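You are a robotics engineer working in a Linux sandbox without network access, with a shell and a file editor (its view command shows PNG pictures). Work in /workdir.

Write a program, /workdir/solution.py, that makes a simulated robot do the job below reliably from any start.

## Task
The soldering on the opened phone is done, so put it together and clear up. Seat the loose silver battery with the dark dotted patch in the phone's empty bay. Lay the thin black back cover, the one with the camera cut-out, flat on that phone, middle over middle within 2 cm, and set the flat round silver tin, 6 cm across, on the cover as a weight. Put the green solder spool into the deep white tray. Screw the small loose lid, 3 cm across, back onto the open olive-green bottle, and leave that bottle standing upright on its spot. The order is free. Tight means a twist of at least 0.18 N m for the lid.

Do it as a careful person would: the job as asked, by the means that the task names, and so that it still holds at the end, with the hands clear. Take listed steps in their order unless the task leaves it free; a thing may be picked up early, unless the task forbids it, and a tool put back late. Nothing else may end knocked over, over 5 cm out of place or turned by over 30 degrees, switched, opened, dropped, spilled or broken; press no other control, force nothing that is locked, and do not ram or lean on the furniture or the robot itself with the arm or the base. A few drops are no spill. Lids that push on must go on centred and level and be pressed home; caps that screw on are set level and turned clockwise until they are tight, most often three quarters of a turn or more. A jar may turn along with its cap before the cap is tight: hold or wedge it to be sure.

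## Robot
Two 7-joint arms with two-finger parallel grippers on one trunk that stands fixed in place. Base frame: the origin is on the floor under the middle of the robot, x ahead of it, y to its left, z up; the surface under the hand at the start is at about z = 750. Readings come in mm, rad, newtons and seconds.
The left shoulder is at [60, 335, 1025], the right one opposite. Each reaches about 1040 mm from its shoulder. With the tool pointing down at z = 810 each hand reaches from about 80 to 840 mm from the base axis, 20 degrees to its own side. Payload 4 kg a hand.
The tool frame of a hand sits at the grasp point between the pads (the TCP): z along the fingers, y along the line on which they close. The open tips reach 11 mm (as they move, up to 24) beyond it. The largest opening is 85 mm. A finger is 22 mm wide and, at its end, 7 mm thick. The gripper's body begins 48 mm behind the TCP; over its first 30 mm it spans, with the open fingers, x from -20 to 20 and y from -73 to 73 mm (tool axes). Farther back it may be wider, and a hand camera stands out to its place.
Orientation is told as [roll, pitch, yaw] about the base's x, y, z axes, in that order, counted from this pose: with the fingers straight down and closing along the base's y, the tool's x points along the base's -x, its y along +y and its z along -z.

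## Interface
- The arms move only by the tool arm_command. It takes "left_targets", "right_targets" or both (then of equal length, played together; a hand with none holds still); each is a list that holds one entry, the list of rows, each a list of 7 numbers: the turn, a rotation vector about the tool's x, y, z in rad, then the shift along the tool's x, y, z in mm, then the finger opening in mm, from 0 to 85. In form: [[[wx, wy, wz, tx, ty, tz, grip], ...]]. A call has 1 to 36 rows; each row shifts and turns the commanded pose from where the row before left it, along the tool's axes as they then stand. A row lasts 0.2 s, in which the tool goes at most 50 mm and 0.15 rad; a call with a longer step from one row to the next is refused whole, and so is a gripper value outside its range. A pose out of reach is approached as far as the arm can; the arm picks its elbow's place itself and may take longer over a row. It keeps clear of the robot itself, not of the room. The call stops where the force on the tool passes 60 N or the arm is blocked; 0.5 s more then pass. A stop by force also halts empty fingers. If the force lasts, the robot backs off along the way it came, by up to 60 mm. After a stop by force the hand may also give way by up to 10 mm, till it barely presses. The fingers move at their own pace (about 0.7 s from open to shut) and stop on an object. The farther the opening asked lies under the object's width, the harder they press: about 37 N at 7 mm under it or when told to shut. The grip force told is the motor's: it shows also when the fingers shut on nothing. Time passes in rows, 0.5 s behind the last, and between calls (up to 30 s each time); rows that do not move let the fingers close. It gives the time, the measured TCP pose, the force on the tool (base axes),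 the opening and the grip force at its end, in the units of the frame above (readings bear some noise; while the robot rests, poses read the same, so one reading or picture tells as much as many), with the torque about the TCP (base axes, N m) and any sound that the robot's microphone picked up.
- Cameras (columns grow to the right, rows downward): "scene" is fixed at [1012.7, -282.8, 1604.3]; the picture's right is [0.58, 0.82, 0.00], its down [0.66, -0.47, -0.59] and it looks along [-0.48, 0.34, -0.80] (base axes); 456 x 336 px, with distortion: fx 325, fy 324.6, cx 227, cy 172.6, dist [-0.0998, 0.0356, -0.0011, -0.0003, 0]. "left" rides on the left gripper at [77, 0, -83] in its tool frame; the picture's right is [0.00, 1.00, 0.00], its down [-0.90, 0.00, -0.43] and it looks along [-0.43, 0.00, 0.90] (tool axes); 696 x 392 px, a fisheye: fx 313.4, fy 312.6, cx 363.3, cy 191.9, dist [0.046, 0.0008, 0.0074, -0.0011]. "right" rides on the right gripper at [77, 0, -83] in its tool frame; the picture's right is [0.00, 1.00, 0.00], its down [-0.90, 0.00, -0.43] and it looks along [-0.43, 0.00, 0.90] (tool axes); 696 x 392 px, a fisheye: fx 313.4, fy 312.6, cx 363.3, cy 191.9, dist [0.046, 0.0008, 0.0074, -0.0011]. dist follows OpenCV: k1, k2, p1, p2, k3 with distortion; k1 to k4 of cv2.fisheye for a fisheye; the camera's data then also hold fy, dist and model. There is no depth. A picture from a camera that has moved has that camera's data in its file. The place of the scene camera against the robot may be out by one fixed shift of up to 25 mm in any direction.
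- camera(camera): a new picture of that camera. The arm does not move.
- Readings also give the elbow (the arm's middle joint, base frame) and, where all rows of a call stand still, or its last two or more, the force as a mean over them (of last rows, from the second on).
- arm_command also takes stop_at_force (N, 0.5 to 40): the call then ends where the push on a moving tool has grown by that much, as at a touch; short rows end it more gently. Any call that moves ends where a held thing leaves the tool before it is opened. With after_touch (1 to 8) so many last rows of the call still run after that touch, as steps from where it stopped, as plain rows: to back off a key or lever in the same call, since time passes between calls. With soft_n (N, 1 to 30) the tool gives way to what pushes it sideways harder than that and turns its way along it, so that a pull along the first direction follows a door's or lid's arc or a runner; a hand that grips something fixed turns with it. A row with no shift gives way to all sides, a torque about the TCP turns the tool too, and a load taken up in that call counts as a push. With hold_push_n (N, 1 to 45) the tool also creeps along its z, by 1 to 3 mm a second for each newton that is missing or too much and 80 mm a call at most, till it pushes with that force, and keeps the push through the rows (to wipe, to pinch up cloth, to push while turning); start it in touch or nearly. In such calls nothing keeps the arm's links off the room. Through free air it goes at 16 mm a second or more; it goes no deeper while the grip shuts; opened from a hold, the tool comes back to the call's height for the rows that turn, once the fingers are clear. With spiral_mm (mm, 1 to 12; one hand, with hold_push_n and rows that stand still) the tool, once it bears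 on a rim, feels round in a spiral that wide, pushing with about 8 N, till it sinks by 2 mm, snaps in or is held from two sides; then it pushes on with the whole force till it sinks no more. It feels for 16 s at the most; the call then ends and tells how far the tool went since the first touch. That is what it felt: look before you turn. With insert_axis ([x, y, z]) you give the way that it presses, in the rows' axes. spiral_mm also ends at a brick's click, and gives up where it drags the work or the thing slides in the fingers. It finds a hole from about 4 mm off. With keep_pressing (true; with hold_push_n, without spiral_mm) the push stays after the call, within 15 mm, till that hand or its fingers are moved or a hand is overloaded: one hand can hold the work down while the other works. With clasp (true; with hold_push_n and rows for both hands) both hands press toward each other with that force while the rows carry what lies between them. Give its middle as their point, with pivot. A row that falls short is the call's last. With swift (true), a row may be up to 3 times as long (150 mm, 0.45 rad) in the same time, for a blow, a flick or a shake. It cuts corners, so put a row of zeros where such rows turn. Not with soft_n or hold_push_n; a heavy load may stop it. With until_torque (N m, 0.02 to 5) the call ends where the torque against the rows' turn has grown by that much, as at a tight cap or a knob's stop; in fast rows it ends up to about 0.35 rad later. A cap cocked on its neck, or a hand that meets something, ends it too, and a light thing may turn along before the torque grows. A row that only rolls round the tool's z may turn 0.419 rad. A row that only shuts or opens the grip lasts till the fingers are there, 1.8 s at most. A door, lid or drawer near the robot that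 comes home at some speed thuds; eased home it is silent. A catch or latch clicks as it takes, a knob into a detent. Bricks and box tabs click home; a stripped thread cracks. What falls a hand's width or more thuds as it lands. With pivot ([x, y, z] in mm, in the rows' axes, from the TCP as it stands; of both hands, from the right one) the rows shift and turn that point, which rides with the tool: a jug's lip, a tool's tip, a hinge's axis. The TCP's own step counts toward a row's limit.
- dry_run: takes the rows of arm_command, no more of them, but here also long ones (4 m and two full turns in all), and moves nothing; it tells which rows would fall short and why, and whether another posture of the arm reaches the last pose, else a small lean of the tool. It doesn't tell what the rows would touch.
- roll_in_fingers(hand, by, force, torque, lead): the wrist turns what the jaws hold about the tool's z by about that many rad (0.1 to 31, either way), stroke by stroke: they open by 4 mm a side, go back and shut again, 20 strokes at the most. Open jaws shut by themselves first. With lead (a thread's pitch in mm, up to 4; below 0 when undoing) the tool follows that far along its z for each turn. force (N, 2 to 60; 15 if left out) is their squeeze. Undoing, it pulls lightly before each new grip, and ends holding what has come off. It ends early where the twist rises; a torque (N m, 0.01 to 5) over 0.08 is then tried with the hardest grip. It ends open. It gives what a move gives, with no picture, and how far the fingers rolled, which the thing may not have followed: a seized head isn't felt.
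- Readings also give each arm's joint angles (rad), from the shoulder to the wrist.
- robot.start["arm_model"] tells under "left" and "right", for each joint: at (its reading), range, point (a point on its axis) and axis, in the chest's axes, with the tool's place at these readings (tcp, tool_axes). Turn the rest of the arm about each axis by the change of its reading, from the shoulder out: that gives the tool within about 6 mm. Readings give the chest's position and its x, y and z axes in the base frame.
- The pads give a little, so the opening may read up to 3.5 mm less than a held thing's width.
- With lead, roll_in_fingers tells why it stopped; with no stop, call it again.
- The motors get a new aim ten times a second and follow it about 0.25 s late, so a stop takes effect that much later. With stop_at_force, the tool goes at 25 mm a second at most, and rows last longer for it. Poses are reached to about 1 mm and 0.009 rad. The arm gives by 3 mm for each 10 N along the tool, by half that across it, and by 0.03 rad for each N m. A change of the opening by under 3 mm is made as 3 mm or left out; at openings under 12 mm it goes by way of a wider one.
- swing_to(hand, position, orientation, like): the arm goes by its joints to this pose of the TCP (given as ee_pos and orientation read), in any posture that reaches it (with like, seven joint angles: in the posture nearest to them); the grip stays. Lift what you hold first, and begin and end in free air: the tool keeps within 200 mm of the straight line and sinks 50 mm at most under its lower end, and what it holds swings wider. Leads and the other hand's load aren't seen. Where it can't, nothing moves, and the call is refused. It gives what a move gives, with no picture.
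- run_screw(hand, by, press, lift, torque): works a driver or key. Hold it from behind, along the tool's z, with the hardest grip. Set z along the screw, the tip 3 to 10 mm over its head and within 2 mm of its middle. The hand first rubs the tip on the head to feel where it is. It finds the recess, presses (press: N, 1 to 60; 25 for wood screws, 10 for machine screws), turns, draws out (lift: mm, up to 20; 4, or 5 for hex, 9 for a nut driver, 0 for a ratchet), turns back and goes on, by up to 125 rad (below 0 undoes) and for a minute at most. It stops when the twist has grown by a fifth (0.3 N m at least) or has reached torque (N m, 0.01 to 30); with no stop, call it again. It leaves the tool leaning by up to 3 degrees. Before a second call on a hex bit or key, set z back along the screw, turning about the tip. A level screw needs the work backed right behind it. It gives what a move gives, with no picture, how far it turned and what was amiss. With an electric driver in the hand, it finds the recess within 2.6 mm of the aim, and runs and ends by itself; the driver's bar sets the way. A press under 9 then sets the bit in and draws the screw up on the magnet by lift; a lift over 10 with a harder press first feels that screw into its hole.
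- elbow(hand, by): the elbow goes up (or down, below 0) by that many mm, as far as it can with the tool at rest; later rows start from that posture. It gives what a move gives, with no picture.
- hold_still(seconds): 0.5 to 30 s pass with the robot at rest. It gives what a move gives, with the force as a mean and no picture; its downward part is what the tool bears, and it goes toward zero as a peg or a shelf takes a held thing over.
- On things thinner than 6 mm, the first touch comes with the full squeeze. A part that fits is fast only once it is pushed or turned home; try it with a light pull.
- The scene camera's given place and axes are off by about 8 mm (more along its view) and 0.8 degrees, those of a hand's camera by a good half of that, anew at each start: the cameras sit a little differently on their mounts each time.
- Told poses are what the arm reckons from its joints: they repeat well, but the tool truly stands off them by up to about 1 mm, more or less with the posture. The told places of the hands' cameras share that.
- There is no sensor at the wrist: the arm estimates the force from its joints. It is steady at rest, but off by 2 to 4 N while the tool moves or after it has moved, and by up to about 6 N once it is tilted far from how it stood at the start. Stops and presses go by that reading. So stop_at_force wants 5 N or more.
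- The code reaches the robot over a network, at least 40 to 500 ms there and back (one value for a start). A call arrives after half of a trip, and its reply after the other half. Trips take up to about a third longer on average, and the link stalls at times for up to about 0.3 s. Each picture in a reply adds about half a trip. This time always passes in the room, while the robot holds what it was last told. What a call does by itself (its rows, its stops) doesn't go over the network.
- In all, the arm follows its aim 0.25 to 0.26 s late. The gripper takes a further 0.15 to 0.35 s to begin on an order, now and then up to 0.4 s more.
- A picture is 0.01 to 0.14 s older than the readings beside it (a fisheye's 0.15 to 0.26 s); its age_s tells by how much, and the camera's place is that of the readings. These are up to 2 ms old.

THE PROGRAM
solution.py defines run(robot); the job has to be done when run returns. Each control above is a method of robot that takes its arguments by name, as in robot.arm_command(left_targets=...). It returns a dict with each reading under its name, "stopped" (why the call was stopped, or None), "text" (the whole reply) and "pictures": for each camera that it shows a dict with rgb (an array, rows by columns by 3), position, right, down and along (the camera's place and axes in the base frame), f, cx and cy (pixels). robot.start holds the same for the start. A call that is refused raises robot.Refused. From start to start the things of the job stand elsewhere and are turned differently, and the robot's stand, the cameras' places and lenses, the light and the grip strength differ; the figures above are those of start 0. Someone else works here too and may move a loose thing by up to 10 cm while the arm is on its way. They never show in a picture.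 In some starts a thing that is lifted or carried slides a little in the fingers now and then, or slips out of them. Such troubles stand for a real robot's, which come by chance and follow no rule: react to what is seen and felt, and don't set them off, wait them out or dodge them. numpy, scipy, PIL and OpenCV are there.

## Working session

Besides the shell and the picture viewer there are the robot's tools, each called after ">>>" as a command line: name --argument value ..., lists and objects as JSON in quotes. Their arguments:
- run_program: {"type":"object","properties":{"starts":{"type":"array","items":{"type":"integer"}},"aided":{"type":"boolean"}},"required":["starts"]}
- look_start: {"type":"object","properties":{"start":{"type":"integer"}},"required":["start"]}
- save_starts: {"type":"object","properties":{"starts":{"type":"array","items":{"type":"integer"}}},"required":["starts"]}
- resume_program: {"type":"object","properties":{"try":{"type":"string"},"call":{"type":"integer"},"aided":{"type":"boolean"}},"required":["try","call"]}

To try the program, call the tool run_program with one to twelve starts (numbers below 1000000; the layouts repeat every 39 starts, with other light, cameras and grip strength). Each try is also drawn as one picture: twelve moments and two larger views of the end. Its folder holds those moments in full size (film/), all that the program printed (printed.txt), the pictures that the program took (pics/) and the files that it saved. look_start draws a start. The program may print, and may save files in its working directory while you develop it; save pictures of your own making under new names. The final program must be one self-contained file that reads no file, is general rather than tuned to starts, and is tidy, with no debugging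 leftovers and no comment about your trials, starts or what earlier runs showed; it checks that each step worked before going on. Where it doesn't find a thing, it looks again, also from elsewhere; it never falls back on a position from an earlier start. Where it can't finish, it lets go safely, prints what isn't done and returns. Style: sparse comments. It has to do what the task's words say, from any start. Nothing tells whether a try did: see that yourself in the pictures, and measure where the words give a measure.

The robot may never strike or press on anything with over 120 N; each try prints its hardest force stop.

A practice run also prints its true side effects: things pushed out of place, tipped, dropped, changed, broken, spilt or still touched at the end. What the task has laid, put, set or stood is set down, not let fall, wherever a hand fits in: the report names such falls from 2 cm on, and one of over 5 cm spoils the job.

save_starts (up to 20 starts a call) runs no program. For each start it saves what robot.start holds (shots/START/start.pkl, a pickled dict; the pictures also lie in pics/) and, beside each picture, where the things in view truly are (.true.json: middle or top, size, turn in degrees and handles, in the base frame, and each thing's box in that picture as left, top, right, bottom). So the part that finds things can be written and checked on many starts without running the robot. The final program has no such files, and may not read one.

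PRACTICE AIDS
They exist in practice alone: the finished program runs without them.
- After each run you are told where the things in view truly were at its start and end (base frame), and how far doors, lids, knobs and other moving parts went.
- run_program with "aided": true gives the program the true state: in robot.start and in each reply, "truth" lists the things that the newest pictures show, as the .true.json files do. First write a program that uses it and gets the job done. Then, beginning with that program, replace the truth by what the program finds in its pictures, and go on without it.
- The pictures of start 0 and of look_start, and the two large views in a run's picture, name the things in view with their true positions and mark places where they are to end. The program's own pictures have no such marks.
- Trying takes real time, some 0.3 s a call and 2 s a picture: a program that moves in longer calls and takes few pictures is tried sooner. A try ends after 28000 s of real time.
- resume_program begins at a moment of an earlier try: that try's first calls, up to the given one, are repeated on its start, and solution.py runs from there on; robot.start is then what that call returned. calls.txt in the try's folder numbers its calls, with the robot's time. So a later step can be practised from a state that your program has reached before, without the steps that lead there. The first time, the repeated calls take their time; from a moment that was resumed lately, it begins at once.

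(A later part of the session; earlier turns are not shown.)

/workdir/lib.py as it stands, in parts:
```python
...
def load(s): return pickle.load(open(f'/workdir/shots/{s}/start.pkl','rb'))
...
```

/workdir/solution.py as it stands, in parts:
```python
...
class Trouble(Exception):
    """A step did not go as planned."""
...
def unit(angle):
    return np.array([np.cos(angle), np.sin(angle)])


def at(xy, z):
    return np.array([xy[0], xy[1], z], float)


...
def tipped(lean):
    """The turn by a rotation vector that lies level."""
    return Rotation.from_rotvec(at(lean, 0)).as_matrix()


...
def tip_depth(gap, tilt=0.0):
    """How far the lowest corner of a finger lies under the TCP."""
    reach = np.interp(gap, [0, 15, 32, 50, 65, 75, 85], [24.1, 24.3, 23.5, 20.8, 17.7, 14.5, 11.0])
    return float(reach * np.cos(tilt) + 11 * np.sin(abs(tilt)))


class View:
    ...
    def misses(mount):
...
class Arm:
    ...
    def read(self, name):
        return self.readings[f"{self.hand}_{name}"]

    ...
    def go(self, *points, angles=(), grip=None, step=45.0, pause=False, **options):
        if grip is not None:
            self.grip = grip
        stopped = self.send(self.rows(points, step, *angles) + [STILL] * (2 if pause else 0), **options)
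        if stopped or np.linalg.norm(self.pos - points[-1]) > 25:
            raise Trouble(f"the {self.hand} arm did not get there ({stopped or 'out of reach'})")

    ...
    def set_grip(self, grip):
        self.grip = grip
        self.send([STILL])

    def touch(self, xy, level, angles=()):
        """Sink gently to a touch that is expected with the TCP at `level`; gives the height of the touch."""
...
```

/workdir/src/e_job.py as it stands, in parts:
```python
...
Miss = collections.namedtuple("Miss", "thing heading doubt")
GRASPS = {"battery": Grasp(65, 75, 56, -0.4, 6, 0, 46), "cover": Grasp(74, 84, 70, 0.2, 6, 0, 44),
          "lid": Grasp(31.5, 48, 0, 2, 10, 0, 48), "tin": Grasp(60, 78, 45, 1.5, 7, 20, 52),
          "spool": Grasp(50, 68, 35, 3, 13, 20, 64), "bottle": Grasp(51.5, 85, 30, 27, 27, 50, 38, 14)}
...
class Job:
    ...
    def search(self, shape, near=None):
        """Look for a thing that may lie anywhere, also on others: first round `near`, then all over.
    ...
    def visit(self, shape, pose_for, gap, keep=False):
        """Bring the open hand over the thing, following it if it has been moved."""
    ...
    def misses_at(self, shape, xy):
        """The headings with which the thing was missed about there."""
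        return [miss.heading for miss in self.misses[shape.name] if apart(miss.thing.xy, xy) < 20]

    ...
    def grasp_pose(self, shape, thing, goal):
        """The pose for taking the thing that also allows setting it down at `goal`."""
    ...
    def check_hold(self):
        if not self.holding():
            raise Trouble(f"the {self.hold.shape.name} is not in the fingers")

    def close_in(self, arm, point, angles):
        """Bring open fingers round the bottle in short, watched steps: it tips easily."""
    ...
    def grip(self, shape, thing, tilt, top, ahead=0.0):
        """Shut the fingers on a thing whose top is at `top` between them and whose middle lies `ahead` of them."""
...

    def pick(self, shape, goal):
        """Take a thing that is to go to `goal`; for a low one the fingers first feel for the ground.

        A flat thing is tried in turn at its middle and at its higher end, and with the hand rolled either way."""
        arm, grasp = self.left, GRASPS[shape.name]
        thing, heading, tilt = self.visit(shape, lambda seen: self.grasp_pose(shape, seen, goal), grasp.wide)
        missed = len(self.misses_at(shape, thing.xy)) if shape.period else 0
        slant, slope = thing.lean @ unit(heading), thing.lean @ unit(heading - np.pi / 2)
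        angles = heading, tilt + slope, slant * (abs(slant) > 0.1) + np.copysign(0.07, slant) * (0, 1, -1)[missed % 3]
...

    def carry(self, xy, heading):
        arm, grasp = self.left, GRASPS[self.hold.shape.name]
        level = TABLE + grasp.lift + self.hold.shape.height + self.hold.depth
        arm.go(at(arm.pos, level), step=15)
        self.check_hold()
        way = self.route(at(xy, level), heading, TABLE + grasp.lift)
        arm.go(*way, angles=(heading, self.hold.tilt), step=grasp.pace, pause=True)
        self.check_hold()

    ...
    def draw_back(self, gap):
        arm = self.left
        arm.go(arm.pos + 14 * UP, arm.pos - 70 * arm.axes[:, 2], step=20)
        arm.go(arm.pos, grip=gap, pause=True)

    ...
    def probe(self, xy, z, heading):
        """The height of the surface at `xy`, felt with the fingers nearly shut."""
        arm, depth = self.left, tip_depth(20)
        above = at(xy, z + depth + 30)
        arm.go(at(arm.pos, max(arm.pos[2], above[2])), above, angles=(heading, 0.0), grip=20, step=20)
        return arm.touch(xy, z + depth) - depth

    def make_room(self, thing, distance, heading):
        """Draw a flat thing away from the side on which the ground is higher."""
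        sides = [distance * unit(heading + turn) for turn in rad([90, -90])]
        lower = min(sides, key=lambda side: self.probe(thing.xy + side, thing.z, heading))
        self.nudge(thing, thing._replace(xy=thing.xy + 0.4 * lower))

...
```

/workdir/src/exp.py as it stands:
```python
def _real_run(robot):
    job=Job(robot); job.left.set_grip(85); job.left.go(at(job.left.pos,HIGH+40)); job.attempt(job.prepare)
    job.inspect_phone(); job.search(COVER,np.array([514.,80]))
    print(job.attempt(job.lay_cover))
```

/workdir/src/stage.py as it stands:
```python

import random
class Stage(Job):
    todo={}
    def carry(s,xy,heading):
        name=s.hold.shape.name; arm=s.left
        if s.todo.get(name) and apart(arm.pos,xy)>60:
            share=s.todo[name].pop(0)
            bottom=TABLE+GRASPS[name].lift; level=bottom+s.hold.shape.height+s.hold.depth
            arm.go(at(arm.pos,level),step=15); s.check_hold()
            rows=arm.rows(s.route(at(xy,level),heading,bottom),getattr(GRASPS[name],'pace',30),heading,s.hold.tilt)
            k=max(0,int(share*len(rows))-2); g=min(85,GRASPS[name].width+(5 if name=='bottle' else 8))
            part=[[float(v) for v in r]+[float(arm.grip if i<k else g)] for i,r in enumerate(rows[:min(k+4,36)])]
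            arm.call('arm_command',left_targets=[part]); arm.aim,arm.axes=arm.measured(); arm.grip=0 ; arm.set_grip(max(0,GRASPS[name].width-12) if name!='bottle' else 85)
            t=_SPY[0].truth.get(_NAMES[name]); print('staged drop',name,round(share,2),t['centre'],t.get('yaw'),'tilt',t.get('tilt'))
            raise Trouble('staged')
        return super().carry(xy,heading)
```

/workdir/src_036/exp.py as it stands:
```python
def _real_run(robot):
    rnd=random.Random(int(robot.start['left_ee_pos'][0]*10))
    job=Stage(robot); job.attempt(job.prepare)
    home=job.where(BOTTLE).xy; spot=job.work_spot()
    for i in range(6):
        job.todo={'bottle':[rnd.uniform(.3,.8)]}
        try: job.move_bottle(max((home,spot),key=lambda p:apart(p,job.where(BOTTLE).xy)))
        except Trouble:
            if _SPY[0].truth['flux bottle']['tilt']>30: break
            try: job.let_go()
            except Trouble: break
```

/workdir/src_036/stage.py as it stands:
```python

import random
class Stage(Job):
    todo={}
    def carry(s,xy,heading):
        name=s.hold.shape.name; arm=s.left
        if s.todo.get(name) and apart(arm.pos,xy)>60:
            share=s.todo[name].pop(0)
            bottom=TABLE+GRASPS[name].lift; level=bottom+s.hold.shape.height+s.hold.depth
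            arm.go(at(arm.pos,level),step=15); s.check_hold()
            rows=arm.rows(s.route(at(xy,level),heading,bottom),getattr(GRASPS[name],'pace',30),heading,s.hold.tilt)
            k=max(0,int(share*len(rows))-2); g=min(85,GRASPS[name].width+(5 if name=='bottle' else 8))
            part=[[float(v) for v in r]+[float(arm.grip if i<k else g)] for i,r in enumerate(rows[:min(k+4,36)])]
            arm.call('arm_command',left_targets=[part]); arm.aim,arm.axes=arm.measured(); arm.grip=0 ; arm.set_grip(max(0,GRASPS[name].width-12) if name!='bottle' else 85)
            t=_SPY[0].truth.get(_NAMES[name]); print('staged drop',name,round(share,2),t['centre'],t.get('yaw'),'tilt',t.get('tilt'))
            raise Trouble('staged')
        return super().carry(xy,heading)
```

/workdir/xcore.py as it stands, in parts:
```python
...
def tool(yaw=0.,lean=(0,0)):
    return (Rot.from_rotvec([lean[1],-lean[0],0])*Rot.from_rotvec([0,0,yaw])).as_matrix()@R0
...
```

>>> resume_program --try "038_start108" --call 109 --aided true

```text
start 108: the program ran to its end; ended at 724 s after 288 calls; force stops 0; side effects: none; picture: runs/039_start108/film.png
truly, at the start (base frame, mm): phone battery middle [624.0, 252.0, 754.0], turned 88.0 degrees; phone battery bay top [424.0, -5.0, 755.0], turned -90.0 degrees; back cover middle [550.0, 103.0, 765.0], turned -85.0 degrees; opened phone middle [424.0, 13.0, 756.0], turned -90.0 degrees; alcohol pad tin middle [870.0, 278.0, 757.0], turned -102.0 degrees; solder spool middle [489.0, 289.0, 765.0], turned -120.0 degrees; white tray top [763.0, -54.0, 753.0], turned -86.0 degrees; flux bottle middle [733.0, 266.0, 791.0], turned -58.0 degrees; lamp head middle [471.0, -230.0, 1115.0], turned to -0.0 degrees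 (shut 0.0, open 50.0); secondary mouse button middle [455.0, 359.0, 771.0], turned to -0.0 degrees (shut 0.0, open 2.0); primary mouse button middle [456.0, 393.0, 771.0], turned to -0.0 degrees (shut 0.0, open 2.0); computer mouse middle [426.0, 376.0, 771.0], turned -91.0 degrees; opening pick middle [501.0, -54.0, 753.0], turned -123.0 degrees; precision screwdriver middle [459.0, -133.0, 762.0], turned 15.0 degrees; tweezers middle [470.0, -128.0, 755.0], turned -130.0 degrees; tweezers leg middle [478.0, -125.0, 755.0], turned to -0.0 degrees (shut 0.0, open 4.0)
truly, at the end (base frame, mm): phone battery bay top [423.0, -6.0, 755.0], turned -89.0 degrees; back cover middle [423.0, 13.0, 762.0], turned -90.0 degrees; opened phone middle [423.0, 13.0, 756.0], turned -89.0 degrees; alcohol pad tin middle [870.0, 278.0, 757.0], turned -102.0 degrees; solder spool middle [759.0, -51.0, 767.0], turned 164.0 degrees; white tray top [763.0, -54.0, 753.0], turned -86.0 degrees; flux bottle middle [733.0, 266.0, 791.0], turned -58.0 degrees; lid middle [410.0, 150.0, 758.0], turned -90.0 degrees; sim card holder middle [502.0, 115.0, 755.0], turned -84.0 degrees; phone case middle [515.0, 106.0, 758.0], turned -84.0 degrees; silicone repair mat middle [507.0, -27.0, 753.0], turned -90.0 degrees; opening pick middle [501.0, -54.0, 753.0], turned -123.0 degrees; connector bracket middle [437.0, 242.0, 753.0], turned 25.0 degrees; connector bracket middle [433.0, 254.0, 753.0], turned -140.0 degrees; holder jaw middle [616.0, 83.0, 767.0], slid to -0.0 (shut 0.0, open 35.0); crumpled tissue middle [554.0, -73.0, 763.0]
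truly, parts that move: lamp head turns from 0 (shut) to 50 (open) degrees: -0 at the start, -0 to -0 on the way, -0 at the end; secondary mouse button turns from 0 (shut) to 2 (open) degrees: -0 at the start, -0 to -0 on the way, -0 at the end; primary mouse button turns from 0 (shut) to 2 (open) degrees: -0 at the start, -0 to -0 on the way, -0 at the end; tweezers leg turns from 0 (shut) to 4 (open) degrees: -0 at the start, -0 to -0 on the way, -0 at the end; focus knob turns from -150 (shut) to 150 (open) degrees: -0.7 at the start, -0.7 to -0.7 on the way, -0.7 at the end; holder jaw slides from 0 (shut) to 35 (open) mm: -0 at the start, -0 to -0 on the way, -0 at the end; fan rotor turns from 0 (shut) to 360 (open) degrees: 0 at the start, 0 to 0 on the way, 0 at the end; mouse wheel turns from 0 (shut) to 360 (open) degrees: -0 at the start, -0 to -0 on the way, -0 at the end
lay_cover: the fingers did not get round the cover
lay_cover: the fingers did not get round the cover
lay_cover: the fingers did not get round the cover
lay_cover: the fingers did not get round the cover
lay_cover: the left arm did not get there (stopped in row 3 (left hand): the held thing left the tool; the commanded pose is now the measured one)
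lay_cover: the fingers did not get round the cover
lay_cover: the fingers did not get round the cover
lay_cover: the fingers did not get round the cover
True
t 723.4
```

```bash
cd /workdir && cat > tr.sh <<'E'
# usage: tr.sh RUN from-step [to-step]
awk -v a="===== $2" -v b="===== $3" 'index($0,a)==1{f=1} length(b)>6&&index($0,b)==1{f=0} f{print}' runs/$1/trace.txt | grep -v "go<fly\|draw_back\|pic \[\|LOC [a-z]* [26]\|LOC phone\|go<pick\|go<touch\|go<probe\|set_grip<let_go\|set_grip<pick" | awk '/SET/{c++; if(c%3!=1) next} {print}' | sed 's/ q  stopped in row [0-9]* (left hand): the force on the tool.*/ T/; s/ q  *$//; s/the left arm did not get there//; s/(left hand)//' | cut -c1-130
E
sh tr.sh 039_start108 lay_cover | head -90
```

```text
===== lay_cover
     LOC cover 1 0.91 [515.6  79.8] -83.4 z757.6  err [ 1.6 -1.2] 0.6 ztrue [754.0, 769.0] tilt 4 
55 t331 l touch<pick<lay [522.5, 23.2, 765.7] F [1.2, 0.3, 1.2] g 84.8 T
57 t334 l set_grip<grip<pick [522.7, 22.9, 773.2] F [-0.5, -0.2, 0.3] g 81.3
60 t337 l set_grip<grip<pick [523.0, 22.7, 769.6] F [0.4, -0.4, 0.4] g 81.3
     SET cover 2 0.93 [518.4  80.6] -83.3 z757.8 [-5.  1.] err [ 2.4 -0.4] -0.3 ztrue [754.0, 769.0] tilt 4 
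!!!!! let_go the fingers did not get round the cover
     LOC cover 1 0.92 [517.4  80. ] -82.6 z757.8  err [ 1.4 -1. ] 0.4 ztrue [754.0, 769.0] tilt 4 
76 t365 l touch<pick<lay [518.3, 81.0, 770.7] F [0.3, 0.2, -0.2] g 83.8 T
78 t368 l touch<pick<lay [517.7, 80.7, 768.3] F [0.4, -0.5, -0.3] g 84.5 T
80 t371 l set_grip<grip<pick [519.4, 81.2, 776.2] F [2.5, -0.5, 2.9] g 70.1 q  stopped in row 1 : the held thing left the tool; th
     SET cover 2 0.93 [514.  80.] -84.1 z757.8 [-5.  1.] err [ 2. -1.] -0.1 ztrue [754.0, 769.0] tilt 4 
!!!!! let_go the fingers did not get round the cover
     LOC cover 1 0.90 [513.4  79.6] -83.8 z757.8  err [ 1.4 -1.4] 0.2 ztrue [754.0, 769.0] tilt 4 
96 t398 l touch<pick<lay [519.5, 22.5, 778.8] F [2.1, 0.2, 1.9] g 84.5 T
98 t400 l touch<pick<lay [520.5, 22.1, 779.3] F [1.9, 0.2, 1.2] g 84.5 T
102 t409 l touch<probe<<lambda> [569.3, 86.2, 787.4] F [1.5, 0.9, 2.3] g 20.5 T
104 t411 l touch<probe<<lambda> [568.9, 85.9, 787.9] F [1.2, 1.1, 2.2] g 20.5 T
106 t416 l touch<probe<<lambda> [457.4, 73.2, 788.4] F [0.8, -0.2, 2.2] g 20.5 T
108 t419 l touch<probe<<lambda> [458.2, 73.5, 788.4] F [0.4, -0.3, 1.2] g 20.5 T
113 t427 l touch<probe<nudge [513.3, 79.8, 787.7] F [1.7, 0.1, 1.9] g 20.5 T
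115 t430 l touch<probe<nudge [513.4, 79.0, 787.8] F [1.3, 0.5, 1.1] g 20.5 T
116 t434 l go<nudge<make_room [534.2, 80.1, 788.0] F [-3.3, -0.6, 6.5] g 18.2
118 t438 l touch<probe<nudge [536.2, 82.0, 788.7] F [-0.3, 0.1, 2.1] g 20.8 T
120 t440 l touch<probe<nudge [536.2, 82.2, 788.6] F [-0.1, -0.6, 0.1] g 21.1 T
     SET cover 2 0.94 [514.3  79.9] -84.0 z758.0 [-5. -1.] err [ 1.3 -0.1] 0.0 ztrue [754.0, 769.0] tilt 4 
!!!!! let_go the fingers did not get round the cover
     LOC cover 1 0.92 [513.9  79.3] -83.8 z758.1  err [ 0.9 -0.7] 0.2 ztrue [754.0, 769.0] tilt 4 
135 t467 l touch<pick<lay [512.3, 80.5, 765.7] F [0.2, -1.1, 0.1] g 85.1 T
137 t469 l set_grip<grip<pick [514.2, 80.6, 770.3] F [0.4, -1.2, 1.7] g 81.3
142 t478 l touch<probe<<lambda> [570.5, 85.1, 788.2] F [1.6, 0.6, 1.6] g 19.8 T
144 t481 l touch<probe<<lambda> [569.0, 85.1, 789.0] F [0.9, -0.6, 1.3] g 19.8 T
146 t486 l touch<probe<<lambda> [458.3, 72.7, 786.8] F [2.1, 0.1, 0.3] g 19.8 T
148 t489 l touch<probe<<lambda> [458.2, 74.4, 784.2] F [2.1, 0.0, -0.3] g 19.8 T
153 t497 l touch<probe<nudge [513.5, 78.6, 788.0] F [0.1, 2.0, 1.2] g 19.8 T
155 t500 l touch<probe<nudge [513.7, 80.0, 788.1] F [-0.1, 1.1, 0.7] g 19.8 T
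156 t503 l go<nudge<make_room [494.3, 76.1, 787.7] F [4.5, 1.5, 5.8] g 20.5
158 t507 l touch<probe<nudge [490.2, 76.4, 788.6] F [1.1, 1.7, 2.2] g 19.8 T
160 t509 l touch<probe<nudge [491.5, 77.2, 788.6] F [0.4, 1.3, 2.8] g 19.8 T
     SET cover 2 0.94 [515.8  79.8] -83.2 z758.0 [-5. -3.] err [ 1.8 -0.2] -0.2 ztrue [754.0, 769.0] tilt 4 
!!!!! let_go the fingers did not get round the cover
     LOC cover 1 0.87 [516.6  79.8] -84.5 z758.0  err [ 2.6 -0.2] -1.5 ztrue [754.0, 769.0] tilt 4 
175 t535 l touch<pick<lay [523.1, 22.3, 778.8] F [0.5, 1.4, 0.7] g 85.1 T
177 t539 l touch<pick<lay [521.7, 22.4, 768.5] F [0.5, 0.1, 0.6] g 85.1 T
179 t542 l set_grip<grip<pick [521.1, 21.4, 776.1] F [-1.0, 1.3, 6.6] g 77.1
180 t544 l go<carry<carry_round [520.6, 21.3, 809.5] F [1.0, 1.1, -1.0] g 77.1 q  stopped in row 3 : the held thing left the tool;
!!!!! let_go  (stopped in row 3 : the held thing left the tool; the commanded pose is now the measured one)
181 t545 l go<carry<let_go [520.6, 21.1, 810.0] F [0.8, 0.4, -1.0] g 76.8
182 t547 l go<carry<let_go [515.9, 80.1, 809.7] F [0.9, -0.6, 1.8] g 76.8
183 t548 l go<set_down<let_go [521.9, 21.8, 800.6] F [1.6, 1.7, -0.7] g 76.8
184 t551 l touch<set_down<let_go [522.2, 21.3, 779.4] F [0.8, 1.9, -0.6] g 76.8 T
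186 t553 l touch<set_down<let_go [522.7, 21.6, 779.7] F [1.7, 0.4, -1.0] g 76.8 T
187 t555 l set_grip<set_down<let_go [522.8, 21.6, 779.7] F [1.6, 0.4, -1.9] g 82.6
     LOC cover 1 0.86 [516.8  82.2] -84.5 z766.5  err [-0.2 -0.8] -0.5 ztrue [754.0, 769.0] tilt 4 
195 t568 l touch<pick<lay [522.8, 25.0, 776.1] F [1.0, 1.6, 1.0] g 82.9 T
197 t570 l set_grip<grip<pick [521.8, 24.9, 782.6] F [4.1, 2.1, 2.1] g 70.7
200 t574 l set_grip<grip<pick [520.9, 24.1, 781.7] F [1.7, 0.3, 3.9] g 70.1
     SET cover 2 0.92 [518.2  83.1] -85.2 z761.8  err [1.2 0.1] -0.2 ztrue [763.0, 767.0] tilt 0 
!!!!! let_go the fingers did not get round the cover
     LOC cover 1 0.94 [517.6  83. ] -85.1 z761.8  err [ 0.6 -0. ] -0.1 ztrue [763.0, 767.0] tilt 0 
216 t602 l touch<pick<lay [521.1, 24.1, 767.8] F [2.3, -0.3, 2.0] g 83.8 T
218 t604 l set_grip<grip<pick [521.9, 24.4, 772.2] F [0.1, 0.1, 1.0] g 81.6
221 t608 l set_grip<grip<pick [522.1, 24.3, 771.7] F [0.9, 0.3, 1.3] g 81.6
     SET cover 2 0.92 [518.4  83.3] -85.1 z761.1  err [ 1.4 -0.7] -0.1 ztrue [763.0, 767.0] tilt 0 
!!!!! let_go the fingers did not get round the cover
     LOC cover 1 0.91 [518.   82.9] -85.0 z761.1  err [ 1.  -1.1] 0.0 ztrue [763.0, 767.0] tilt 0 
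237 t635 l touch<pick<lay [518.1, 82.7, 767.3] F [0.9, 0.0, 1.2] g 84.5 T
239 t638 l set_grip<grip<pick [518.1, 83.9, 771.1] F [1.1, -0.1, 0.8] g 81.6
244 t647 l touch<probe<<lambda> [573.5, 88.6, 788.7] F [0.8, -0.6, 2.0] g 20.5 T
246 t650 l touch<probe<<lambda> [574.1, 87.5, 787.9] F [0.2, 0.7, 3.1] g 20.5 T
248 t655 l touch<probe<<lambda> [462.7, 77.9, 788.9] F [1.4, -0.3, 1.6] g 20.5 T
250 t658 l touch<probe<<lambda> [462.4, 78.3, 788.5] F [0.4, 0.2, 1.6] g 20.5 T
255 t666 l touch<probe<nudge [517.6, 82.4, 791.3] F [-0.5, -0.8, 0.4] g 20.5 T
257 t669 l touch<probe<nudge [517.6, 83.2, 791.2] F [-1.1, -0.6, -0.1] g 20.5 T
258 t673 l go<nudge<make_room [539.3, 83.9, 791.3] F [-4.9, 0.4, 5.6] g 20.8
260 t676 l touch<probe<nudge [540.6, 86.1, 791.4] F [0.6, 0.1, 0.7] g 20.5 T
262 t679 l touch<probe<nudge [540.2, 84.3, 791.4] F [1.6, 0.6, 1.4] g 20.5 T
     SET cover 2 0.92 [534.6  83.8] -85.6 z762.1  err [ 1.6 -0.2] -0.6 ztrue [763.0, 767.0] tilt 0 
!!!!! let_go the fingers did not get round the cover
     LOC cover 1 0.95 [535.   83.4] -85.6 z762.1  err [ 2.  -0.6] -0.6 ztrue [763.0, 767.0] tilt 0 
277 t708 l touch<pick<lay [531.3, 141.1, 773.6] F [2.2, -0.1, 1.7] g 85.8 T
279 t711 l set_grip<grip<pick [530.7, 141.7, 778.5] F [2.3, -0.1, 3.0] g 74.2
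280 t712 l go<carry<carry_round [530.4, 141.7, 811.8] F [0.7, -1.1, 0.0] g 74.2
281 t714 l go<carry<carry_round [424.3, 70.0, 812.2] F [1.9, -1.9, -1.0] g 74.2
     LOC cover 1 0.68 [424.6  10.5] -90.3 z796.3  err [ 1.6 -0.5] 0.7 ztrue [797.0, 802.0] tilt 0 LOW
283 t716 l go<set_down<lay [423.0, 70.8, 806.7] F [2.2, -1.3, -0.8] g 74.2
284 t719 l touch<set_down<lay [423.6, 71.1, 775.6] F [1.4, -1.9, 1.6] g 74.2 T
285 t720 l set_grip<set_down<lay [423.3, 71.4, 775.6] F [1.8, -1.5, 1.1] g 82.6
     LOC cover 1 0.91 [424.4  12.6] -90.2 z759.7  err [ 1.4 -0.4] -0.2 ztrue [760.0, 764.0] tilt 0 
```

```bash
cd /workdir && python - <<'E'
p='src/e_job.py'; s=open(p).read()
def rep(a,b,n=1):
    global s
    assert s.count(a)==n,(s.count(a),a)
    s=s.replace(a,b)
a=s.index('    def pick(self, shape, goal):'); b=s.index('    def carry(self, xy, heading):')
s=s[:a]+'''    def feel_over(self, shape, thing, heading):
        """A flat thing's pose with its height felt: pictures give that only roughly."""
        top = self.probe(thing.xy, thing.z + 2, heading)
        self.draw_back(GRASPS[shape.name].wide)
        return thing._replace(z=top - 11 * np.linalg.norm(thing.lean))

    def pick(self, shape, goal):
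        """Take a thing that is to go to `goal`; for a low one the fingers first feel for the ground.

        A flat thing is tried in turn at its middle and at its higher end, and with the hand rolled either way."""
        arm, grasp, slack = self.left, GRASPS[shape.name], 2.5
        thing, heading, tilt = self.visit(shape, lambda seen: self.grasp_pose(shape, seen, goal), grasp.wide)
        missed = len(self.misses_at(shape, thing.xy)) if shape.period else 0
        if missed or (shape.period and shape.name in self.homes):
            thing, slack = self.feel_over(shape, thing, heading), 0.5
        slant, slope = thing.lean @ unit(heading), thing.lean @ unit(heading - np.pi / 2)
        angles = heading, tilt + slope, slant * (abs(slant) > 0.1) + np.copysign(0.07, slant) * (0, 1, -1)[missed % 3]
        out = np.copysign(shape.edges[:, 0].max() - 22, slope) * ((missed + (abs(slope) > 0.05)) % 2)
        top, rise = thing.z + out * slope, grasp.spare + tip_depth(grasp.width, tilt)
        xy = thing.xy + out * unit(heading) + (rise - shape.height) * tipped(thing.lean)[:2, 2]
        ground, depth = top - shape.height, tip_depth(arm.gap, tilt)
        if shape is self.bottle:
            self.close_in(arm, at(xy, ground + rise), angles)
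            self.grip(shape, thing, tilt, top)
            return self.check_hold()
        arm.go(at(xy, top + depth + 30), angles=angles, step=20)
        felt = arm.touch(xy, ground + depth, angles) - depth
        blocked = felt > ground + grasp.limit
        if not blocked:
            for level in sorted({max(felt, ground - slack), max(felt, ground - slack - 3.5)}, reverse=True):
                arm.go(at(xy, level + rise), angles=angles)
                if self.grip(shape, thing, tilt, max(top, felt + shape.height - slack), -out):
                    return
                arm.set_grip(grasp.wide)
        self.hold = None
        self.draw_back(85)
        self.misses[shape.name].append(Miss(thing, heading, not shape.period))
        if shape.period and (blocked or missed > 1):
            self.make_room(thing, grasp.width / 2 + 19, heading)
        self.search(shape, thing.xy)
        raise Trouble(f"the fingers did not get round the {shape.name}")

'''+s[b:]
open(p,'w').write(s)
E
sh mk.sh; cat src/stage.py src/exp.py >> solution.py
```

```text
1306 ../final.py
```

>>> resume_program --try "038_start108" --call 109 --aided true

```text
start 108: the program ran to its end; ended at 612 s after 208 calls; force stops 0; side effects: none; picture: runs/040_start108/film.png
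truly, at the start (base frame, mm): phone battery middle [624.0, 252.0, 754.0], turned 88.0 degrees; phone battery bay top [424.0, -5.0, 755.0], turned -90.0 degrees; back cover middle [550.0, 103.0, 765.0], turned -85.0 degrees; opened phone middle [424.0, 13.0, 756.0], turned -90.0 degrees; alcohol pad tin middle [870.0, 278.0, 757.0], turned -102.0 degrees; solder spool middle [489.0, 289.0, 765.0], turned -120.0 degrees; white tray top [763.0, -54.0, 753.0], turned -86.0 degrees; flux bottle middle [733.0, 266.0, 791.0], turned -58.0 degrees; lamp head middle [471.0, -230.0, 1115.0], turned to -0.0 degrees (shut 0.0, open 50.0); secondary mouse button middle [455.0, 359.0, 771.0], turned to -0.0 degrees (shut 0.0, open 2.0); primary mouse button middle [456.0, 393.0, 771.0], turned to -0.0 degrees (shut 0.0, open 2.0); computer mouse middle [426.0, 376.0, 771.0], turned -91.0 degrees; opening pick middle [501.0, -54.0, 753.0], turned -123.0 degrees; precision screwdriver middle [459.0, -133.0, 762.0], turned 15.0 degrees; tweezers middle [470.0, -128.0, 755.0], turned -130.0 degrees; tweezers leg middle [478.0, -125.0, 755.0], turned to -0.0 degrees (shut 0.0, open 4.0)
truly, at the end (base frame, mm): phone battery bay top [424.0, -6.0, 755.0], turned -90.0 degrees; back cover middle [424.0, 10.0, 762.0], turned -90.0 degrees; opened phone middle [424.0, 13.0, 756.0], turned -90.0 degrees; alcohol pad tin middle [870.0, 278.0, 757.0], turned -102.0 degrees; solder spool middle [759.0, -51.0, 767.0], turned 164.0 degrees; white tray top [763.0, -54.0, 753.0], turned -86.0 degrees; flux bottle middle [733.0, 266.0, 791.0], turned -58.0 degrees; opening pick middle [501.0, -54.0, 753.0], turned -123.0 degrees; silicone repair mat middle [507.0, -27.0, 753.0], turned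 -90.0 degrees; sim card holder middle [501.0, 114.0, 755.0], turned -85.0 degrees; phone case middle [515.0, 105.0, 758.0], turned -84.0 degrees; lid middle [410.0, 150.0, 758.0], turned -90.0 degrees; tweezers middle [470.0, -128.0, 755.0], turned -130.0 degrees; tweezers leg middle [478.0, -125.0, 755.0], turned to -0.0 degrees (shut 0.0, open 4.0); crumpled tissue middle [554.0, -72.0, 763.0]; precision screwdriver middle [459.0, -133.0, 762.0], turned 15.0 degrees
truly, parts that move: lamp head turns from 0 (shut) to 50 (open) degrees: -0 at the start, -0 to -0 on the way, -0 at the end; secondary mouse button turns from 0 (shut) to 2 (open) degrees: -0 at the start, -0 to -0 on the way, -0 at the end; primary mouse button turns from 0 (shut) to 2 (open) degrees: -0 at the start, -0 to -0 on the way, -0 at the end; tweezers leg turns from 0 (shut) to 4 (open) degrees: -0 at the start, -0 to -0 on the way, -0 at the end; holder jaw slides from 0 (shut) to 35 (open) mm: -0 at the start, -0 to -0 on the way, -0 at the end; mouse wheel turns from 0 (shut) to 360 (open) degrees: -0 at the start, -0 to -0 on the way, -0 at the end; heating plate switch slides from 0 (shut) to 8 (open) mm: -0 at the start, -0 to -0 on the way, -0 at the end; fan rotor turns from 0 (shut) to 360 (open) degrees: 0 at the start, 0 to 0 on the way, 0 at the end
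lay_cover: the fingers did not get round the cover
lay_cover: the fingers did not get round the cover
lay_cover: the fingers did not get round the cover
lay_cover: the left arm did not get there (stopped in row 3 (left hand): the held thing left the tool; the commanded pose is now the measured one)
lay_cover: the cover is not in the fingers
True
t 611.4
```

```bash
cd /workdir && sh tr.sh 040_start108 lay_cover | head -60; python - <<'E'
import pickle
L=pickle.load(open('/workdir/runs/040_start108/log.pkl','rb'))
last=None
for i,(n,k,r) in enumerate(L):
    T={t['name']:t for t in r.get('truth',[])}
    if 'back cover' in T and 'phone case' in T:
        s=(T['back cover']['centre'],T['back cover']['tilt'],T['phone case']['centre'])
        if s!=last: print(i,s,T['phone case'].get('foot_top_z'),T['phone case'].get('size') if last is None else '')
        last=s
E
```

```text
===== lay_cover
     LOC cover 1 0.92 [515.   79.4] -83.4 z760.5  err [ 1.  -1.6] 0.6 ztrue [754.0, 769.0] tilt 4 
55 t328 l touch<pick<lay [522.8, 23.3, 775.7] F [2.2, -0.7, 3.8] g 84.8 T
57 t330 l set_grip<grip<pick [523.2, 22.0, 783.3] F [2.6, 0.0, 7.7] g 69.4
     SET cover 2 0.94 [516.1  79.7] -84.4 z760.5 [-5.  1.] err [ 2.1 -1.3] -0.4 ztrue [754.0, 769.0] tilt 4 
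!!!!! let_go the fingers did not get round the cover
     LOC cover 1 0.96 [515.5  80.3] -83.4 z760.5  err [ 1.5 -0.7] 0.6 ztrue [754.0, 769.0] tilt 4 
73 t361 l touch<probe<feel_over [514.8, 80.1, 787.5] F [1.7, 0.5, 0.3] g 20.5 T
77 t370 l touch<pick<lay [517.2, 80.6, 767.8] F [-1.3, -0.4, 1.4] g 84.5 T
79 t373 l set_grip<grip<pick [514.9, 81.3, 776.1] F [1.5, -1.6, 2.2] g 70.4
82 t376 l set_grip<grip<pick [515.1, 81.1, 775.2] F [-0.9, -0.8, 8.2] g 70.1
     SET cover 2 0.93 [508.4  78.8] -86.8 z760.6 [-5.  1.] err [ 2.4 -1.2] 0.2 ztrue [754.0, 769.0] tilt 4 
!!!!! let_go the fingers did not get round the cover
     LOC cover 1 0.95 [508.2  79.2] -85.6 z760.6  err [ 2.2 -0.8] 1.4 ztrue [754.0, 769.0] tilt 4 
98 t408 l touch<probe<feel_over [506.7, 79.9, 787.5] F [2.4, 0.8, 1.0] g 19.8 T
102 t416 l touch<pick<lay [513.6, 21.2, 779.3] F [1.2, -0.7, 2.8] g 84.5 T
104 t419 l touch<pick<lay [511.9, 22.0, 778.5] F [1.4, -0.6, 1.9] g 84.5 T
106 t422 l set_grip<grip<pick [512.9, 21.1, 783.6] F [-0.4, -1.2, 4.4] g 70.7
111 t431 l touch<probe<<lambda> [453.0, 75.0, 784.1] F [-1.3, 2.1, 0.1] g 20.5 T
113 t437 l touch<probe<<lambda> [563.9, 83.6, 788.6] F [0.4, -0.3, -0.1] g 20.5 T
118 t446 l touch<probe<nudge [508.1, 79.7, 787.8] F [-0.5, -0.4, 0.6] g 20.5 T
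119 t450 l go<nudge<make_room [489.8, 77.1, 787.5] F [4.3, 0.1, 4.6] g 20.8
121 t454 l touch<probe<nudge [486.8, 77.2, 788.4] F [0.2, -0.3, 1.6] g 20.5 T
123 t456 l touch<probe<nudge [485.0, 78.2, 788.5] F [-0.1, -0.6, 1.4] g 20.5 T
     SET cover 2 0.93 [511.8  77.8] -85.3 z761.2 [-4.  3.] err [ 1.8 -1.2] -0.3 ztrue [754.0, 769.0] tilt 4 
!!!!! let_go the fingers did not get round the cover
     LOC cover 1 0.95 [511.2  77.5] -85.5 z761.2  err [ 1.2 -1.5] -0.5 ztrue [754.0, 769.0] tilt 4 
138 t484 l touch<probe<feel_over [511.0, 76.9, 788.2] F [1.2, 0.6, 1.1] g 19.5 T
142 t493 l touch<pick<lay [512.1, 78.4, 765.8] F [2.0, 1.1, -1.3] g 84.8 T
144 t496 l set_grip<grip<pick [511.9, 77.6, 779.2] F [0.7, 1.0, -0.1] g 70.1 q  stopped in row 1 : the held thing left the tool; t
147 t500 l set_grip<grip<pick [513.4, 77.4, 778.2] F [0.3, 1.8, 12.1] g 71.7
148 t501 l go<carry<carry_round [511.5, 78.6, 799.3] F [0.8, -0.2, 0.3] g 70.1 q  stopped in row 3 : the held thing left the tool;
!!!!! let_go  (stopped in row 3 : the held thing left the tool; the commanded pose is now the measured one)
     SET cover 2 0.94 [519.   78.3] -83.4 z761.0 [-5. -3.] err [ 1.  -0.7] 0.6 ztrue [754.0, 769.0] tilt 4 
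     LOC cover 1 0.96 [519.4  78.4] -82.9 z761.1  err [ 1.4 -0.6] 1.1 ztrue [754.0, 769.0] tilt 4 
163 t530 l touch<probe<feel_over [519.3, 79.0, 787.8] F [-0.1, 0.0, 1.8] g 19.8 T
167 t541 l touch<pick<lay [526.5, 20.8, 767.2] F [0.3, 1.1, 2.5] g 84.8 T
169 t544 l set_grip<grip<pick [527.9, 20.7, 783.3] F [0.6, 1.6, 1.5] g 68.5 q  stopped in row 1 : the held thing left the tool; th
172 t548 l set_grip<grip<pick [528.9, 20.9, 782.4] F [3.7, 1.9, 8.0] g 72.3
173 t549 l go<carry<carry_round [525.1, 21.2, 804.4] F [2.1, -0.1, -1.1] g 70.4
!!!!! let_go the cover is not in the fingers
     SET cover 2 0.93 [518.   77.7] -84.5 z765.6  err [ 1.  -0.3] 0.5 ztrue [763.0, 767.0] tilt 0 
     LOC cover 1 0.96 [518.   78.1] -84.1 z765.6  err [1.  0.1] 0.9 ztrue [763.0, 767.0] tilt 0 
188 t580 l touch<probe<feel_over [518.1, 78.2, 791.2] F [-1.1, 1.7, 1.7] g 19.8 T
192 t590 l touch<pick<lay [517.7, 77.4, 764.6] F [-0.9, -1.7, 5.6] g 85.1
193 t592 l touch<pick<lay [517.5, 77.3, 764.7] F [1.1, -1.3, 1.7] g 84.8 T
195 t594 l touch<pick<lay [517.4, 78.1, 764.8] F [0.2, -1.2, 1.2] g 84.5 T
197 t596 l set_grip<grip<pick [519.6, 78.8, 779.7] F [1.3, 0.0, 3.5] g 74.2
198 t598 l go<carry<carry_round [520.6, 80.0, 808.8] F [2.3, -0.7, 0.8] g 74.2
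199 t600 l go<carry<carry_round [426.1, 11.4, 809.1] F [0.8, -1.4, -0.2] g 74.2
     LOC cover 1 0.95 [427.5  11.8] -89.8 z796.5  err [1.5 0.8] 0.2 ztrue [792.0, 797.0] tilt 0 
201 t601 l go<set_down<lay [426.5, 11.4, 803.8] F [0.3, -1.9, -1.0] g 74.2
202 t604 l touch<set_down<lay [426.8, 11.2, 777.3] F [-0.6, -0.2, -1.1] g 74.2 T
204 t607 l touch<set_down<lay [424.7, 10.2, 777.3] F [-0.2, 0.5, 0.3] g 74.2 T
205 t608 l set_grip<set_down<lay [424.7, 10.2, 777.2] F [-0.6, 0.2, -0.9] g 82.6
     LOC cover 1 0.96 [425.6  11.2] -89.8 z764.7  err [1.6 1.2] 0.2 ztrue [760.0, 764.0] tilt 0 
0 ([514.0, 81.0, 761.0], 4, [512.0, 106.0, 758.0]) [752.0, 763.0] [168.0, 81.0, 11.0]
57 ([515.0, 81.0, 762.0], 4, [512.0, 106.0, 758.0]) [752.0, 763.0] 
58 ([514.0, 81.0, 761.0], 4, [512.0, 106.0, 758.0]) [752.0, 763.0] 
77 ([516.0, 81.0, 761.0], 4, [513.0, 107.0, 758.0]) [752.0, 763.0] 
78 ([515.0, 81.0, 761.0], 4, [512.0, 107.0, 758.0]) [752.0, 764.0] 
79 ([507.0, 80.0, 761.0], 4, [506.0, 106.0, 758.0]) [752.0, 763.0] 
82 ([506.0, 80.0, 761.0], 4, [505.0, 106.0, 758.0]) [752.0, 764.0] 
106 ([508.0, 80.0, 775.0], 24, [509.0, 106.0, 758.0]) [752.0, 764.0] 
107 ([511.0, 79.0, 765.0], 0, [509.0, 106.0, 758.0]) [752.0, 763.0] 
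111 ([511.0, 79.0, 765.0], 1, [509.0, 106.0, 758.0]) [752.0, 763.0] 
112 ([511.0, 79.0, 765.0], 0, [509.0, 106.0, 758.0]) [752.0, 763.0] 
113 ([510.0, 79.0, 761.0], 4, [509.0, 106.0, 758.0]) [752.0, 763.0] 
119 ([510.0, 79.0, 761.0], 4, [508.0, 105.0, 758.0]) [752.0, 763.0] 
144 ([518.0, 79.0, 762.0], 4, [515.0, 105.0, 758.0]) [752.0, 764.0] 
145 ([518.0, 79.0, 761.0], 4, [515.0, 105.0, 758.0]) [752.0, 763.0] 
147 ([518.0, 79.0, 762.0], 4, [515.0, 105.0, 758.0]) [752.0, 764.0] 
148 ([518.0, 79.0, 761.0], 4, [516.0, 105.0, 758.0]) [752.0, 763.0] 
172 ([520.0, 78.0, 768.0], 11, [516.0, 105.0, 760.0]) [752.0, 767.0] 
173 ([517.0, 78.0, 765.0], 0, [513.0, 105.0, 758.0]) [752.0, 763.0] 
192 ([518.0, 79.0, 765.0], 0, [514.0, 105.0, 758.0]) [752.0, 763.0] 
196 ([519.0, 79.0, 765.0], 0, [515.0, 105.0, 758.0]) [752.0, 763.0] 
197 ([520.0, 79.0, 765.0], 0, [515.0, 105.0, 758.0]) [752.0, 763.0] 
198 ([521.0, 80.0, 794.0], 0, [515.0, 105.0, 758.0]) [752.0, 763.0] 
199 ([426.0, 11.0, 795.0], 0, [515.0, 105.0, 758.0]) [752.0, 763.0] 
201 ([427.0, 11.0, 789.0], 0, [515.0, 105.0, 758.0]) [752.0, 763.0] 
202 ([427.0, 11.0, 763.0], 0, [515.0, 105.0, 758.0]) [752.0, 763.0] 
203 ([426.0, 12.0, 766.0], 0, [515.0, 105.0, 758.0]) [752.0, 763.0] 
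204 ([425.0, 10.0, 763.0], 0, [515.0, 105.0, 758.0]) [752.0, 763.0] 
205 ([424.0, 10.0, 762.0], 0, [515.0, 105.0, 758.0]) [752.0, 763.0] 
```

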